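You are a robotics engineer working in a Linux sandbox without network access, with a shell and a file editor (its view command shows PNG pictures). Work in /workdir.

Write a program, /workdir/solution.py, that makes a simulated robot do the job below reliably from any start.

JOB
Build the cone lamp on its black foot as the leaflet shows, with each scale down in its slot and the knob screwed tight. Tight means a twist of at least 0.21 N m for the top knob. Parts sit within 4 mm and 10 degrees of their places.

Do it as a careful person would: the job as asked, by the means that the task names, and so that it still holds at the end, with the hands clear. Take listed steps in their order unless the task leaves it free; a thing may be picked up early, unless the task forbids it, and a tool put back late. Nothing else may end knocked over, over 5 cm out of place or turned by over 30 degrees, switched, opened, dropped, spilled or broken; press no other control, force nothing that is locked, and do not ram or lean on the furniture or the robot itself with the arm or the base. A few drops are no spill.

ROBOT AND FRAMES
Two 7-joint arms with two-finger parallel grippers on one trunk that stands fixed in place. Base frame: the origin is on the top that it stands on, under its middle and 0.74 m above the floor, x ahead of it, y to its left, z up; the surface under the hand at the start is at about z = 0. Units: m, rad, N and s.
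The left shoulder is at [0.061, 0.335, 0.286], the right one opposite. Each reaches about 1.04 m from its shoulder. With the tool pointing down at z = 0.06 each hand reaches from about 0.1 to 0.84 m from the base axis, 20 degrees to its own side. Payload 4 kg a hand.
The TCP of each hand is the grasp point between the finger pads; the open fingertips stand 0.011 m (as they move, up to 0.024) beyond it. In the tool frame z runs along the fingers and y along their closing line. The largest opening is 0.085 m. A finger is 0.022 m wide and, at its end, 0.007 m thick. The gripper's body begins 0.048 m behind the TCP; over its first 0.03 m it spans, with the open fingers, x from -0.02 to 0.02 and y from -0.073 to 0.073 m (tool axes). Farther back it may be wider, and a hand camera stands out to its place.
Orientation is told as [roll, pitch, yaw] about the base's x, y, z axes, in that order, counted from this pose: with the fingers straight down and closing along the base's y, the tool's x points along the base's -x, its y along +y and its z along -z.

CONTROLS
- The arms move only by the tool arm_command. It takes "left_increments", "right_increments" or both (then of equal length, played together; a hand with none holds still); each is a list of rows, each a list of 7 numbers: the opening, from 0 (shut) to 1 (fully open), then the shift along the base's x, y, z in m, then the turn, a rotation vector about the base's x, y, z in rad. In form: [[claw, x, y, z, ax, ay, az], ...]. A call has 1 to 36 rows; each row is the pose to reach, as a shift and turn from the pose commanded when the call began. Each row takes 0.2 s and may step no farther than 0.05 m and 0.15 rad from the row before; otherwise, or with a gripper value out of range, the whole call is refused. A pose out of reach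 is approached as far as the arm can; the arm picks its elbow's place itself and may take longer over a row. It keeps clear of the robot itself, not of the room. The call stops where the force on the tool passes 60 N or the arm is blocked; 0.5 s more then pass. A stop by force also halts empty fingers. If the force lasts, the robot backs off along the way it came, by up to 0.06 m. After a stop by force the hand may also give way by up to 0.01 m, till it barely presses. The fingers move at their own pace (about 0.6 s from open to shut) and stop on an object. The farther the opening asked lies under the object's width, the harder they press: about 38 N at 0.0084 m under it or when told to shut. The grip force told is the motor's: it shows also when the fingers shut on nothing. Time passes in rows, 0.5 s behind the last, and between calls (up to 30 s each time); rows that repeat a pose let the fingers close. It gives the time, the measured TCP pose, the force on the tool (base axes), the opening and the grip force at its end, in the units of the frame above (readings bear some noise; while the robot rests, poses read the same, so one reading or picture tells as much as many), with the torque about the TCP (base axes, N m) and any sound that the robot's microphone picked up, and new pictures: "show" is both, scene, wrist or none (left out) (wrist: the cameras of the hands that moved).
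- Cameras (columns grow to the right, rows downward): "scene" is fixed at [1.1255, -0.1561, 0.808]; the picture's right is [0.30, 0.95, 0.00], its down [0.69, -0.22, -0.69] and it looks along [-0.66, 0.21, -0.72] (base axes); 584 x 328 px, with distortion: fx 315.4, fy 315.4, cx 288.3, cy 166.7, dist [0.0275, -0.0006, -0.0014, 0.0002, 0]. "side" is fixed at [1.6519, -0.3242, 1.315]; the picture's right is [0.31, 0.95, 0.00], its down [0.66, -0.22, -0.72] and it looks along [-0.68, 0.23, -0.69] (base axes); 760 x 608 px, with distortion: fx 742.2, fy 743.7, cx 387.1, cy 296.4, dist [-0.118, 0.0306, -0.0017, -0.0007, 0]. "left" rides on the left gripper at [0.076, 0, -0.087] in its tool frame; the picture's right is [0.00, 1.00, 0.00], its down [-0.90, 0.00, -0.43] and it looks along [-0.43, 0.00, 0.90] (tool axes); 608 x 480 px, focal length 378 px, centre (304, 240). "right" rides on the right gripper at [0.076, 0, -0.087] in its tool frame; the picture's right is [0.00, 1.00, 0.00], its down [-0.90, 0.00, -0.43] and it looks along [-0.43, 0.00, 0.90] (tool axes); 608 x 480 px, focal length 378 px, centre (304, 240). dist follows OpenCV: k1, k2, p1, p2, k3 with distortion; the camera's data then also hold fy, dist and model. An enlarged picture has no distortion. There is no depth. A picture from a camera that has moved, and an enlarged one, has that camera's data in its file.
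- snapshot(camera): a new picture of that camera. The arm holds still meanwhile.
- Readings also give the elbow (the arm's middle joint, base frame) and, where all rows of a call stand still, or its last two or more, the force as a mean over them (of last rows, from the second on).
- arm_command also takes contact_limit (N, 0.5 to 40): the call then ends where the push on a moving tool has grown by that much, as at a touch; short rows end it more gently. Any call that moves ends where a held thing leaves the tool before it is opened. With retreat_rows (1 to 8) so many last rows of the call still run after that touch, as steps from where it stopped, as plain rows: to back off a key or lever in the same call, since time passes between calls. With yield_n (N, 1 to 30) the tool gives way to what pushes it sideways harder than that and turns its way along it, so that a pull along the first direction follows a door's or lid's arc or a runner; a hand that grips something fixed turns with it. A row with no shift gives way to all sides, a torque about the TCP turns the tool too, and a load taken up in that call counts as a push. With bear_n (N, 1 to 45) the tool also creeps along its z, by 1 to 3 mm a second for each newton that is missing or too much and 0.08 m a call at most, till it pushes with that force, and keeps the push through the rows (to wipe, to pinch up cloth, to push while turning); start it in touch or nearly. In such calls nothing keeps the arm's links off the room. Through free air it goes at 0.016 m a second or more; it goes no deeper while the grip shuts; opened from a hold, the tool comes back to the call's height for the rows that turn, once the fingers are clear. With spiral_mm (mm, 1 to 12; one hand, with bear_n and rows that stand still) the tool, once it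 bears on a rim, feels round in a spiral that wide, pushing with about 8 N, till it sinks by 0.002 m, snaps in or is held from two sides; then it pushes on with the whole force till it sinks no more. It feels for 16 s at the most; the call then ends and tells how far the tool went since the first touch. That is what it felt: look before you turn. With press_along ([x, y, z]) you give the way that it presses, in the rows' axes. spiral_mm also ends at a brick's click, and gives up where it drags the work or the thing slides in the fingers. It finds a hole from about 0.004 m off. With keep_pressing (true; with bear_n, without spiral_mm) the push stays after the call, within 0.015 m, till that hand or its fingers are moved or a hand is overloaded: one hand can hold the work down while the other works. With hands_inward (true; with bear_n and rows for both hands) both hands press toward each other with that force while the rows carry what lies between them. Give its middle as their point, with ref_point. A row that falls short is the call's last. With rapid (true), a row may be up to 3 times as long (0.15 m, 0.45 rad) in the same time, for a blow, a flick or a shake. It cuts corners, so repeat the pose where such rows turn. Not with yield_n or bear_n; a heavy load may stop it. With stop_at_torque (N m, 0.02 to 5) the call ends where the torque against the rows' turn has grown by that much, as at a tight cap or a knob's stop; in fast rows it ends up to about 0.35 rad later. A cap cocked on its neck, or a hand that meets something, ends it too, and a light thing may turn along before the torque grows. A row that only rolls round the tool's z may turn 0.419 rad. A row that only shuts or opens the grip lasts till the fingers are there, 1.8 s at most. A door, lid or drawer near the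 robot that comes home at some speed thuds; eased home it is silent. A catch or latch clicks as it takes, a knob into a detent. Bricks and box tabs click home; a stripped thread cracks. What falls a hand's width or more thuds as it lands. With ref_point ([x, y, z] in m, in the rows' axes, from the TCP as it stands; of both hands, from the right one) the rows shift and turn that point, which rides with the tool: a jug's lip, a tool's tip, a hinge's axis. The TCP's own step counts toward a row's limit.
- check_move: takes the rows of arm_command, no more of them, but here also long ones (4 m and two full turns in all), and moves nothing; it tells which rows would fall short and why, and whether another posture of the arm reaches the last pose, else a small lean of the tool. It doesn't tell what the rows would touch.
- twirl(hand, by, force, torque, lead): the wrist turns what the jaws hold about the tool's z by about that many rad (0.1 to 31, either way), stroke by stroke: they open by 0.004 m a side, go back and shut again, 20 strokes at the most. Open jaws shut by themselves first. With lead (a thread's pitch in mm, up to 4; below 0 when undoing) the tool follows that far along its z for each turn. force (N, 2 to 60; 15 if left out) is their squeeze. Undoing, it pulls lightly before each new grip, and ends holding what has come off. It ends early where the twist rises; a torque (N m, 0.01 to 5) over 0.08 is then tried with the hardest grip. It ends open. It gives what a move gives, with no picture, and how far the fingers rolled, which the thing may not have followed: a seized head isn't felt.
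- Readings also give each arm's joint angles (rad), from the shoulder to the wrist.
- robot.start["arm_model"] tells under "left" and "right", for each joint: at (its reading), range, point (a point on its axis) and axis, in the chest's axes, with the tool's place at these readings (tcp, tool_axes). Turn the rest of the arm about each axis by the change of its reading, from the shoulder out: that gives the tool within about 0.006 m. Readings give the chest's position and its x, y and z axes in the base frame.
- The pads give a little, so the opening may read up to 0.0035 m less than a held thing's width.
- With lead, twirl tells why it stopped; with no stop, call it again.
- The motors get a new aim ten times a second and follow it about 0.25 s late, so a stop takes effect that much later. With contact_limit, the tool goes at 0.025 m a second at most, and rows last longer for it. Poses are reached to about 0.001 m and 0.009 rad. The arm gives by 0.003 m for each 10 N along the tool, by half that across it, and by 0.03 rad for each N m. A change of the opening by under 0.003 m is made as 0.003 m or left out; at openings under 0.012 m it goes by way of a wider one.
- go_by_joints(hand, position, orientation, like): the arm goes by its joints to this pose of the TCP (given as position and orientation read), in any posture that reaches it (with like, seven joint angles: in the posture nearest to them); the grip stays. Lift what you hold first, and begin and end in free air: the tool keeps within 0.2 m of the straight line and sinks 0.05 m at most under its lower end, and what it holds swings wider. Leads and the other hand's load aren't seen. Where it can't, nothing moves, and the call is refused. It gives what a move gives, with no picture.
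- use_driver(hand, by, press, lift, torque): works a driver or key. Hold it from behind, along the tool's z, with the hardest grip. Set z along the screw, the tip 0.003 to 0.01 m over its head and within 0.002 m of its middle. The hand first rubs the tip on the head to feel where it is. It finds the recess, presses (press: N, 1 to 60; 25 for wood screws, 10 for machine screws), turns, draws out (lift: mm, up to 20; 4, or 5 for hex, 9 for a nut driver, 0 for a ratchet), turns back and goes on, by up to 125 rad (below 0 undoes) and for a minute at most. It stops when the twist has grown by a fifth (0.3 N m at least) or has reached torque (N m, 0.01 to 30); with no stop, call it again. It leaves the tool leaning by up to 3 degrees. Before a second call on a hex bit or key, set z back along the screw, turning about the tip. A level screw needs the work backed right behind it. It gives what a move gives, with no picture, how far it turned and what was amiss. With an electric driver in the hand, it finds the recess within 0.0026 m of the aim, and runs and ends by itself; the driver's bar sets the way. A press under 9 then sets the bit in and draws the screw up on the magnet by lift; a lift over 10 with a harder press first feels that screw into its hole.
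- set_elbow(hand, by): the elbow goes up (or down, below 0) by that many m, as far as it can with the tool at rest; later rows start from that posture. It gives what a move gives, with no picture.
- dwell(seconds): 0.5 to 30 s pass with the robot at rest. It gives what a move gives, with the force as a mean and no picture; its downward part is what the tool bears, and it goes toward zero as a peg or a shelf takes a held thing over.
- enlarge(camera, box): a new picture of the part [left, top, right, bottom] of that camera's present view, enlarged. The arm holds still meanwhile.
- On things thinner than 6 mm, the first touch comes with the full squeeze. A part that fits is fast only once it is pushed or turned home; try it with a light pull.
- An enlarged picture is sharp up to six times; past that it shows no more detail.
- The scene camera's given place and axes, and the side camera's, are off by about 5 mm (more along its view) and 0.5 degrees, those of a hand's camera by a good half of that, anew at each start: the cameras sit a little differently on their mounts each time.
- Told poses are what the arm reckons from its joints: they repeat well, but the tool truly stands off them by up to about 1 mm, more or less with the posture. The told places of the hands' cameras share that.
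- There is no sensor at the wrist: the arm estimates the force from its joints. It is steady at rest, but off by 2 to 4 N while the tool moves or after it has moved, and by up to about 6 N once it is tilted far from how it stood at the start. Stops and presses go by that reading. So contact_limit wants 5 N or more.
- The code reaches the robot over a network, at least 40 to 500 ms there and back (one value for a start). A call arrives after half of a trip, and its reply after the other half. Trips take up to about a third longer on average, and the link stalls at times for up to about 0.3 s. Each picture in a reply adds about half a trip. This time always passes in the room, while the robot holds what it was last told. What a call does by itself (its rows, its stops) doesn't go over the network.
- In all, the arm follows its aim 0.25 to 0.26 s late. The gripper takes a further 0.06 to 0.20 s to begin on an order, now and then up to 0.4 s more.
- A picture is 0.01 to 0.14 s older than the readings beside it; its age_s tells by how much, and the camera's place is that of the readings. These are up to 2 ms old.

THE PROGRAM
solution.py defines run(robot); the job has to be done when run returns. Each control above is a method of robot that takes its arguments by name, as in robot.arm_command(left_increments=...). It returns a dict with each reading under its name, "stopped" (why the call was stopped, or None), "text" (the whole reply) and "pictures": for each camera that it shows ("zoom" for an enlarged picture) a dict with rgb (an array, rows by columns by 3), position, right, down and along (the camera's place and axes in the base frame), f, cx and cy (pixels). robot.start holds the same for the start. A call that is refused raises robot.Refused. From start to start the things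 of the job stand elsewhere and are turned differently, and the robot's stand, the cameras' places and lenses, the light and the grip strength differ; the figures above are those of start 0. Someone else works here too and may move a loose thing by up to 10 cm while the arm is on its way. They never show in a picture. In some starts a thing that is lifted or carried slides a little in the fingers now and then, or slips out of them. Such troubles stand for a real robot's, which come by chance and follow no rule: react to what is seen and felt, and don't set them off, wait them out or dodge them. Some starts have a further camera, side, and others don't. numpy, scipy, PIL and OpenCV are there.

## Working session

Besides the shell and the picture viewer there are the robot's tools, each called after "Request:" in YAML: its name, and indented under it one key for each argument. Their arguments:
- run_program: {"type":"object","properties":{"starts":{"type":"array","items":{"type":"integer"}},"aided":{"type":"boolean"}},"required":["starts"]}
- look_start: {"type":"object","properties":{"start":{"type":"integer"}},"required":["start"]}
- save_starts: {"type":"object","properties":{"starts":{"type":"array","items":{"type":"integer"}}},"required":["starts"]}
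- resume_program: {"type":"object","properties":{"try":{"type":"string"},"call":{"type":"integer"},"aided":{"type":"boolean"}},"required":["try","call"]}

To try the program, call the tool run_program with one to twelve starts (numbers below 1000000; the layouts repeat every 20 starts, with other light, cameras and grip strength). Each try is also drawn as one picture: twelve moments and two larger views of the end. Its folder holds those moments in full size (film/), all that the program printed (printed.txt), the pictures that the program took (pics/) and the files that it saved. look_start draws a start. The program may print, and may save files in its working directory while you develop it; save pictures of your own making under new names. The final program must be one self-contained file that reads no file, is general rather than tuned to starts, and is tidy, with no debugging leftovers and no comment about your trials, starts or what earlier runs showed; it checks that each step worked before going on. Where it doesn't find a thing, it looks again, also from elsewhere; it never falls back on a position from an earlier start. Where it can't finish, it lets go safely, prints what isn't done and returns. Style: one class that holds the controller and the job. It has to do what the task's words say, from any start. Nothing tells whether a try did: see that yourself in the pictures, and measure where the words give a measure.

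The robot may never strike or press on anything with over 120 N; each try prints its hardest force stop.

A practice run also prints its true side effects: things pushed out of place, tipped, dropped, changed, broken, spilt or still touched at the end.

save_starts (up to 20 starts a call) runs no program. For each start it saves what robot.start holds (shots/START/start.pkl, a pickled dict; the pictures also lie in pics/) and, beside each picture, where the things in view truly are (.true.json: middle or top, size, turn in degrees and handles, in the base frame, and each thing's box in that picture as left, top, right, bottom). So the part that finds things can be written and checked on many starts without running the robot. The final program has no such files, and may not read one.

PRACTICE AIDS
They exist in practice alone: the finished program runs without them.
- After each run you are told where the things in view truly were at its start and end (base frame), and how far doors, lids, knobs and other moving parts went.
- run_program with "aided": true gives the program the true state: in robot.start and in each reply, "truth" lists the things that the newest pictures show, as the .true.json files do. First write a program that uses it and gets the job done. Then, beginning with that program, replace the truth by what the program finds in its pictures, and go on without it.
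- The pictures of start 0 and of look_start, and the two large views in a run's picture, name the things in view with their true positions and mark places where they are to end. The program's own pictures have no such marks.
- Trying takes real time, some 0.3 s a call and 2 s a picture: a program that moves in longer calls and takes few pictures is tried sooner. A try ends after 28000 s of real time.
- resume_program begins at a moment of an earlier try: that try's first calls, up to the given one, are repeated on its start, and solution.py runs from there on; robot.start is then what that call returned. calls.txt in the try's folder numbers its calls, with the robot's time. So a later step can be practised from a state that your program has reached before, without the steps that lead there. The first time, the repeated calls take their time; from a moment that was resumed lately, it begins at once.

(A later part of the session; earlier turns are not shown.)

```bash
cd /workdir && cat dev.py vo.py lg.py lastv.py; ls runs | tail -30; nproc; free -g
```

```text
# ======== DEV
import sys, time, traceback, pickle, os
from PIL import Image
np.set_printoptions(precision=1, suppress=True, linewidth=200)
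LOG = None
def log(*a):
    print(*a, file=LOG, flush=True)
def six(T): return np.r_[twist(T)[:3] * 1000, twist(T)[3:] / DEG]
def where(T): return f"{(T[:3,3]*1000).round(1)} yaw {heading(T)/DEG:.1f} lean {lean(T)/DEG:.1f}"
def draw(v, shape, T, im, others=()):
    E = visible(v, shape, T, others)
    if len(E) < 1: return
    f = probe(v, E, T, 2); e = misfit(v, E, T, f); ok = (np.abs(e) < 1.2) & (f[2] > .3)
    for u, o in zip(project(v, carry(T, E[:, :3])), ok): cv2.circle(im, (int(u[0]*16), int(u[1]*16)), 14, (0,255,0) if o else (255,0,255), -1, cv2.LINE_AA, 4)
_refine, _locate, _detect = refine, locate, detect
DEPTH = [0]
def _wrap(f, tag):
    def g(shape, *a, **k):
        DEPTH[0] += 1
        try: r = f(shape, *a, **k)
        finally: DEPTH[0] -= 1
        if DEPTH[0] == 0 and LOG and shape is not POST_TIP and not (shape is FOOT_RIM and tag != 'detect'):
            views = a[0] if tag == 'detect' else a[1]
            d = where(r.T) if tag == 'detect' else six(inv(a[0]) @ r.T)
            log(f"    {tag} {getattr(shape,'name','held')} v{views[-1].n} {d} share {r.share:.2f} n {r.count}")
            others = a[-1] if isinstance(a[-1], list) else ()
            for v in views:
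                if not hasattr(v, 'im'): v.im = (255*(v.rgb/255.)**(1/1.4)).astype(np.uint8)
                if tag != 'locate' or hasattr(shape, 'name'):
                    draw(v, shape, r.T, v.im, others)
                Image.fromarray(v.im).save(f'v{v.n}.jpg', quality=88)
        return r
    return g
refine, locate, detect = _wrap(_refine, 'refine'), _wrap(_locate, 'locate'), _wrap(_detect, 'detect')
ALL = [FOOT, SLEEVE, KNOB, LEAFLET, *RINGS, *SCALES, *(r.board for r in RACKS)]
class Dev(Lamp):
    calls = 0; nv = 0
    def call(self, control, **k):
        r = Lamp.call(self, control, **k); self.calls += 1
        if control == 'arm_command':
            h = self.hands['right_increments' in k]
            print(self.calls, h.name, *r[h.name + '_joint angles'], '|', *r[h.name + '_position'], '|', *posture(h.shoulder, self.tcp(h)).round(2), '|', *r[h.name + '_elbow'], file=JOINTS, flush=True)
        extra = [l for l in r['text'].split('\n') if l.strip() and not l.startswith(('left_', 'right_', 'chest', 't:', 'left joints', 'right joints', 'stopped in row', 'hardest press'))]
        if control not in ('snapshot', 'enlarge') and (r.get('stopped') or extra): log(f"      #{self.calls} {control} {(r.get('stopped') or '').replace('the force on the tool changed by as much as was asked; the commanded pose now lies on the row'+chr(39)+'s line, as far along as the tool got','touch')} {extra}")
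        return r
    def save(self):
        class P(pickle.Pickler):
            def persistent_id(s, o): return next((i for i, x in enumerate(ALL) if o is x), None)
        with open(f'state{self.calls}.pkl', 'wb') as f: P(f).dump({k: v for k, v in self.__dict__.items() if k not in ('robot', 'readings', 'cpu')})
    def restore(self, path):
        class U(pickle.Unpickler):
            def persistent_load(s, i): return ALL[i]
        self.__dict__.update(U(open(path, 'rb')).load())
    def look(self, hand, *things, **k):
        v = Lamp.look(self, hand, *things, **k); self.nv += 1; v.n = self.nv
        pickle.dump(dict(rgb=v.rgb, T=v.T, told=v.told, f=v.f, centre=v.centre, fingers=v.fingers, tcp=self.tcp(hand), hand=hand.name, hold=hand.hold if hand.load else None,
                         things=[(t.shape.name, t.T) for t in self.things]), open(f'v{v.n}.pkl', 'wb'))
        return v
    def feel(self, hand, goal, *a, **k):
        r = Lamp.feel(self, hand, goal, *a, **k); T = self.tcp(hand)
        log(f"    feel #{self.calls} {r} off {(T[:3,3]-goal[:3,3])*1000} F {np.array(self.readings[hand.name+'_force'])} M {np.array(self.readings[hand.name+'_wrist_torque'])*10}")
        return r
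    def recover(self):
        log('  RECOVER', traceback.format_exc().strip().split('\n')[-1]); Lamp.recover(self)
    def grasp(self, hand, *a):
        r = Lamp.grasp(self, hand, *a)
        log(f"    grip {r} w {self.width(hand)*1000:.1f} f {self.readings[hand.name+'_finger_force']} F {np.array(self.readings[hand.name+'_force'])}")
        return r
    def plan(self, part, *a, **k):
        p = Lamp.plan(self, part, *a, **k)
        if sys._getframe(1).f_code.co_name not in ('take', 'clear_round_foot', 'set_aside'): pass
        elif p.cost < np.inf: log(f"   plan {part.shape.name} at {where(part.T)}: {p.hand.name} cost {p.cost:.1f} tool lean {180-lean(part.T@p.grip)/DEG:.0f} lift {p.lift*1000} posture {posture(p.hand.shoulder, part.T@p.grip)[3:]}")
        else: log(f"   plan {part.shape.name} at {where(part.T)}: none")
        return p
    def calibrate(self, hand):
        Lamp.calibrate(self, hand); log(f"  cal {hand.name} mount {twist(hand.mount)*1000} post {where(self.foot.T)}")
def _step(name):
    def g(self, *a, **k):
        log(f"{name} {a[0].shape.name if a and hasattr(a[0],'shape') and hasattr(a[0].shape,'name') else ''} #{self.calls} t={self.readings['t']:.0f} cpu={time.process_time()-self.cpu:.0f}")
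        if name in ('thread', 'insert_scale', 'set_knob', 'tighten_knob', 'review', 'clear_round_foot'): self.save()
        return getattr(Lamp, name)(self, *a, **k)
    setattr(Dev, name, g)
for _n in STEPS: _step(_n)
def run(robot):
    global LOG, JOINTS
    JOINTS = open('joints.txt', 'w')
    cv2.setNumThreads(1); LOG = open('log.txt', 'w')
    d = Dev(robot); d.cpu = time.process_time()
    try: MAIN(d)
    except Exception: log(traceback.format_exc()); print('EXC', traceback.format_exc().strip().split('\n')[-1])
    log(f"end #{d.calls} t={d.readings['t']:.0f} cpu={time.process_time()-d.cpu:.0f}")
"""offline access to the views that dev.py saved"""
import os
os.environ["OPENBLAS_NUM_THREADS"]="1"
import pickle,glob,sys
from PIL import Image
exec(compile(''.join(open(f).read() for f in sorted(glob.glob('/workdir/src/[a-e]_*.py'))),'src','exec'))
np.set_printoptions(precision=2,suppress=True,linewidth=200);cv2.setNumThreads(1)
SHAPES={s.name:s for s in(FOOT,SLEEVE,KNOB,*RINGS,*SCALES,LEAFLET,RACKS[0].board)}
def V(run,n):
    d=pickle.load(open(glob.glob(f'/workdir/runs/{run}*')[0]+f'/v{n}.pkl','rb'));v=Record(**d);v.slopes={}
    v.root=cv2.GaussianBlur(np.sqrt(v.rgb.astype(np.float32)+8),(0,0),0.8);return v
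def six(T): return np.r_[twist(T)[:3]*1000,twist(T)[3:]/DEG]
def where(T): return f"{(T[:3,3]*1000).round(1)} yaw {heading(T)/DEG:.1f} lean {lean(T)/DEG:.1f}"
def draw(v,shape,T,im=None,gain=1.4,others=(),r=14):
    if im is None: im=(255*(v.rgb/255.)**(1/gain)).astype(np.uint8)
    E=visible(v,shape,T,others)
    if len(E)<1: return im
    f=probe(v,E,T,2);e=misfit(v,E,T,f);ok=(np.abs(e)<1.2)&(f[2]>.3)
    for u,o in zip(project(v,carry(T,E[:,:3])),ok): cv2.circle(im,(int(u[0]*16),int(u[1]*16)),r,(0,255,0) if o else (255,0,255),-1,cv2.LINE_AA,4)
    return im
def sheet(ims,cols=3,w=608,h=480,names=None):
    out=np.zeros((h*((len(ims)+cols-1)//cols),w*cols,3),np.uint8)
    for i,im in enumerate(ims):
        k=min(w/im.shape[1],h/im.shape[0]);im=cv2.resize(im,None,fx=k,fy=k,interpolation=cv2.INTER_AREA)[:h,:w].copy()
        if names: cv2.putText(im,str(names[i]),(3,14),0,.45,(0,255,255),1,cv2.LINE_AA)
        out[h*(i//cols):h*(i//cols)+im.shape[0],w*(i%cols):w*(i%cols)+im.shape[1]]=im
    Image.fromarray(out).save('/workdir/v/a.png')
def fitparams(make,p0,views,Ts,free,reach=(2,1,.6,.4),others=()):
    """make(p)->shape with the same number of edges; Ts one per view or a single one; free: indices of pose coords"""
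    p=np.array(p0,float);n=len(p);one=not isinstance(Ts,list);Ts=[Ts] if one else Ts
    for r in reach:
        S=make(p);dE=[]
        for i in range(n):
            q=p.copy();q[i]+=1e-4;dE.append((make(q).edges-S.edges)/1e-4)
        dE=np.array(dE);obs=[]
        S.edges=np.c_[S.edges,np.arange(len(S.edges))]
        for k,v in enumerate(views):
            T=Ts[0 if one else k];E=visible(v,S,T,others)
            if len(E)<8: continue
            idx=E[:,13].astype(int);E=E[:,:13];f=probe(v,E,T,max(2,r*MM*resolution(v,T)));obs.append((v,0 if one else k,idx,f))
        def P(x,k):
            s=np.zeros(6);s[free]=x[n+k*len(free):n+(k+1)*len(free)]*1e-3;return Ts[k]@pose(*s)
        def res(x):
            E=S.edges[:,:13]+np.tensordot(x[:n],dE,1)
            return np.concatenate([misfit(v,E[idx],P(x,k),f)*f[2]/np.sqrt(f[2]**2+.5) for v,k,idx,f in obs]+[x[:n]*.05])
        x=least_squares(res,np.zeros(n+len(free)*len(Ts)),loss='cauchy',f_scale=.7).x;p+=x[:n];Ts=[P(x,k) for k in range(len(Ts))]
    return p,(Ts[0] if one else Ts)
ALL = [FOOT, SLEEVE, KNOB, LEAFLET, *RINGS, *SCALES, *(r.board for r in RACKS)]
def state(run,n):
    class U(pickle.Unpickler):
        def persistent_load(s,i): return ALL[i]
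    d=Lamp.__new__(Lamp); d.__dict__.update(U(open(glob.glob(f'/workdir/runs/{run}*')[0]+f'/state{n}.pkl','rb')).load()); return d
"""compact log: lg.py RUN [from_call [to_call]]"""
import sys,re,glob
d=glob.glob(f'/workdir/runs/{sys.argv[1]}*')[0];lo=int(sys.argv[2]) if len(sys.argv)>2 else 0;hi=int(sys.argv[3]) if len(sys.argv)>3 else 10**9
n=0;out=[]
for l in open(d+'/log.txt'):
    m=re.search(r'#(\d+)',l)
    if m:n=int(m.group(1))
    if not lo<=n<=hi or 'rack of' in l or l.startswith('  File') or '~~' in l or re.search(r'touch \[\]',l):continue
    l=re.sub(r' M \[.*','',l.rstrip());l=re.sub(r'\[ +','[',l);l=re.sub(r'(?<=\S) +',' ',l).replace('. ',' ').replace('.]',']').replace(' ]',']')
    if 'feel' in l:
        o=[float(x) for x in re.search(r'off \[(.*?)\]',l).group(1).split()]
        if 'True' in l and abs(o[2])<.9 and max(map(abs,o))<1.1: continue
    if 'locate held' in l and out and 'refine held' in out[-1] and float(l.split('share ')[1].split()[0])<float(out[-1].split('share ')[1].split()[0])+.05: continue
    out.append(l[:230])
print('\n'.join(out))
import sys,glob,pickle,numpy as np
from PIL import Image
d=glob.glob(f'/workdir/runs/{sys.argv[1]}*')[0]
ns=[int(a) for a in sys.argv[2:]]
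if len(ns)==1 and ns[0]<0: ns=sorted(int(f.split('/v')[-1][:-4]) for f in glob.glob(d+'/v*.pkl'))[ns[0]:]
import os
c=min(3,len(ns)); W=Image.new('RGB',(500*c,400*((len(ns)+2)//3)))
for i,n in enumerate(ns):
    if os.path.exists(f'{d}/v{n}.jpg'): im=Image.open(f'{d}/v{n}.jpg')
    else: im=Image.fromarray((255*(pickle.load(open(f'{d}/v{n}.pkl','rb'))['rgb']/255.)**0.6).astype(np.uint8))
    im.thumbnail((500,400)); W.paste(im,(i%3*500,i//3*400))
W.save('/workdir/v/a.png')
010_start6
011_start0
012_start0
013_start0
014_start0
015_start0
016_start0
017_start0
018_start0
019_start0
020_start0
021_start0
022_start0
023_start0
024_start1
024_start11
024_start12
024_start13
024_start16
024_start2
024_start3
024_start4
024_start5
024_start7
024_start8
024_start9
025_start13
026_start7
027_start7
028_start7
2
               total        used        free      shared  buff/cache   available
Mem:               3           0           3           0           0           3
Swap:              0           0           0
```

```bash
cd /workdir && grep -n "move_up" runs/024_start9/log.txt; awk '/move_up/{f=1} f{print; n++} n>16{exit}' runs/024_start9/log.txt | cut -c1-170; for r in 026 027 028; do echo == $r; tail -8 runs/${r}_start7/log.txt | cut -c1-220; done; cat x1.py 2>/dev/null | head -30
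```

```text
146:move_up large scale #245 t=490 cpu=20
move_up large scale #245 t=490 cpu=20
   plan large scale at [ 779.  -170.3  101.7] yaw -44.9 lean 0.0: right cost 2.8 tool lean 15 lift [ 0.  0. 45.] posture [-0.2  1.3  1.2]
    locate large scale v41 [-0.  -1.1  1.   0.2 -0.1  0.1] share 0.71 n 120
    feel #252 True off [ 0.2  0.6 -0.4] F [-0.1 -0.2  0.9] M [-2.9  1.   2.1]
    grip True w 12.0 f 40.8 F [0.1 0.1 1.1]
    feel #254 True off [-0.2  0.4  0.3] F [-0.1 -0.9  0.1] M [-0.7  0.1 -0.6]
    refine held v42 [ 0.1  0.1 -0.1  0.4 -0.1 -0.4] share 0.70 n 115
    locate held v42 [ 0.2  0.1 -0.1  0.4 -0.2 -0.4] share 0.70 n 115
      #260 arm_command stopped in row 7 (right hand): touch []
    feel #260 False off [-0.5 -0.5  6.7] F [-0.5 -1.4  0.7] M [-1.2  1.9  0.7]
    feel #261 True off [ 0.6 -0.1  0.4] F [-0.8 -0.8  0. ] M [-2.  -1.9 -1.2]
    refine held v43 [-0.1  0.3 -0.3  0.1 -0.1  0. ] share 0.71 n 115
    locate held v43 [-0.1  0.3 -0.4  0.2 -0.1  0. ] share 0.71 n 115
      #266 arm_command stopped in row 7 (right hand): touch []
    feel #266 False off [1.  0.3 8.4] F [ 0.  -0.1  1.4] M [-0.6 -0.1 -0.8]
    feel #267 True off [-0.   0.2 -0.5] F [-0.5 -1.1 -0.2] M [-0.5 -2.  -1.3]
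    refine held v44 [-0.1  0.2  0.2  0.1 -0.2 -0. ] share 0.70 n 115
== 026
    if name in ('thread', 'insert_scale', 'set_knob', 'tighten_knob', 'review', 'clear_round_foot'): self.save()
                                                                                                     ~~~~~~~~~^^
  File "solution.py", line 1265, in save
    with open(f'state{self.calls}.pkl', 'wb') as f: P(f).dump({k: v for k, v in self.__dict__.items() if k not in ('robot', 'readings', 'cpu')})
                                                    ~~~~~~~~~^^^^^^^^^^^^^^^^^^^^^^^^^^^^^^^^^^^^^^^^^^^^^^^^^^^^^^^^^^^^^^^^^^^^^^^^^^^^^^^^^^^
AttributeError: Can't get local object 'MAIN.<locals>.move'

end #55 t=87 cpu=0
== 027
  File "solution.py", line 654, in travel
    self.go(hand, goal, opening)
    ~~~~~~~^^^^^^^^^^^^^^^^^^^^^
  File "solution.py", line 675, in go
    raise RuntimeError(f"the {hand.name} hand was stopped on its way")
RuntimeError: the left hand was stopped on its way

end #60 t=94 cpu=1
== 028
    refine rack of small scales v15 [ 0.  0.  0. -0. -0.  0.] share 0.63 n 966
    refine rack of small scales v15 [-0.  0. -0. -0. -0.  0.] share 0.56 n 1217
    detect large ring v15 [ 625.  -112.    11.1] yaw 22.6 lean 0.2 share 0.88 n 1659
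    detect medium ring v15 [ 504.  -188.8   10.6] yaw 30.1 lean 0.4 share 0.88 n 1812
    detect small ring v15 [556.1  54.7  11.2] yaw 72.8 lean 0.2 share 0.88 n 1002
    detect sleeve v15 [480.1 222.    9.8] yaw 1.7 lean 0.5 share 0.76 n 489
    detect knob v15 [693.8  25.6   1.5] yaw -6.1 lean 0.3 share 0.77 n 499
end #55 t=87 cpu=11
def MAIN(d):
    d.survey()
```

```bash
cd /workdir && python lastv.py 024_start9 42 43 41 && ls *.py && head -12 runs/028_start7/joints.txt | cut -c1-150; head -20 runs/028_start7/calls.txt | cut -c1-200
```

```text
cal1.py
core.py
dev.py
devlib.py
e1.py
e2.py
fitleaf.py
grid.py
k1.py
k2.py
k3.py
kin.py
lastv.py
lg.py
m1.py
m2.py
m3.py
m4.py
mont.py
off.py
pv.py
rect.py
solution.py
st.py
summ.py
t1.py
t2.py
t3.py
t4.py
t5.py
t6.py
vo.py
x1.py
1 right 0.051 0.38 -0.651 1.456 0.232 1.382 2.431 | 0.4431 -0.1226 0.311 | 0.51 0.44 0.33 0.0 1.36 -2.63 | 0.2129 -0.3289 0.6782
2 right -0.119 0.229 -0.295 1.445 0.068 1.484 1.417 | 0.4574 -0.2867 0.3577 | 0.12 0.4 0.38 -0.0 1.48 -1.47 | 0.152 -0.347 0.6961
3 right -0.257 0.136 -0.005 1.412 -0.003 1.593 0.429 | 0.4201 -0.4205 0.4007 | -0.24 0.37 0.42 0.0 1.59 -0.41 | 0.1137 -0.35 0.7031
4 left -0.648 0.682 -1.48 1.501 0.679 1.567 2.334 | 0.4747 0.2647 0.3101 | -0.17 0.42 0.33 -0.0 1.34 2.97 | 0.2609 0.4959 0.616
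5 left -1.459 0.211 -2.077 1.772 0.333 1.333 0.855 | 0.3621 0.2296 0.3663 | -0.45 0.27 0.38 0.12 1.29 1.05 | 0.0539 0.4139 0.698
6 left -1.981 0.457 -2.824 1.929 0.417 1.311 -0.712 | 0.2978 0.2254 0.4092 | -0.67 0.14 0.4 0.21 1.25 -0.52 | -0.03 0.492 0.6639
8 left -1.981 0.457 -2.824 1.93 0.419 1.311 -0.712 | 0.2979 0.2256 0.409 | -0.67 0.14 0.4 0.21 1.25 -0.52 | -0.03 0.492 0.6639
9 left -2.161 -0.333 -2.255 1.325 -0.503 1.237 0.607 | 0.5362 0.071 0.4086 | -0.44 0.42 0.4 -0.12 1.14 0.28 | 0.126 0.2029 0.682
11 left -2.159 -0.332 -2.255 1.328 -0.501 1.236 0.606 | 0.5356 0.0711 0.4088 | -0.44 0.42 0.4 -0.12 1.13 0.28 | 0.125 0.2039 0.6821
12 left -2.599 -0.257 -2.012 1.395 -0.234 1.632 0.733 | 0.4196 0.4199 0.4001 | 0.23 0.37 0.42 -0.0 1.59 0.41 | 0.149 0.2602 0.6911
13 right -0.255 0.136 -0.005 1.412 -0.003 1.593 0.429 | 0.4202 -0.4202 0.4005 | -0.23 0.37 0.42 0.0 1.59 -0.42 | 0.1137 -0.35 0.7031
14 right 0.218 0.365 -0.141 1.176 0.126 1.175 -0.188 | 0.6283 -0.1652 0.4088 | 0.32 0.46 0.4 -0.06 1.17 0.16 | 0.2071 -0.3029 0.679
1 0.8 s arm_command
2 4.1 s arm_command
3 7.3 s arm_command
4 8.1 s arm_command
5 11.7 s arm_command
6 14.9 s arm_command
7 15.1 s snapshot
8 16.0 s arm_command
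9 18.4 s arm_command
10 18.6 s snapshot
11 19.5 s arm_command
12 22.3 s arm_command
13 23.2 s arm_command
14 25.8 s arm_command
15 25.9 s snapshot
16 27.1 s arm_command
17 29.4 s arm_command
18 29.5 s enlarge
19 30.5 s arm_command
20 33.9 s arm_command
```

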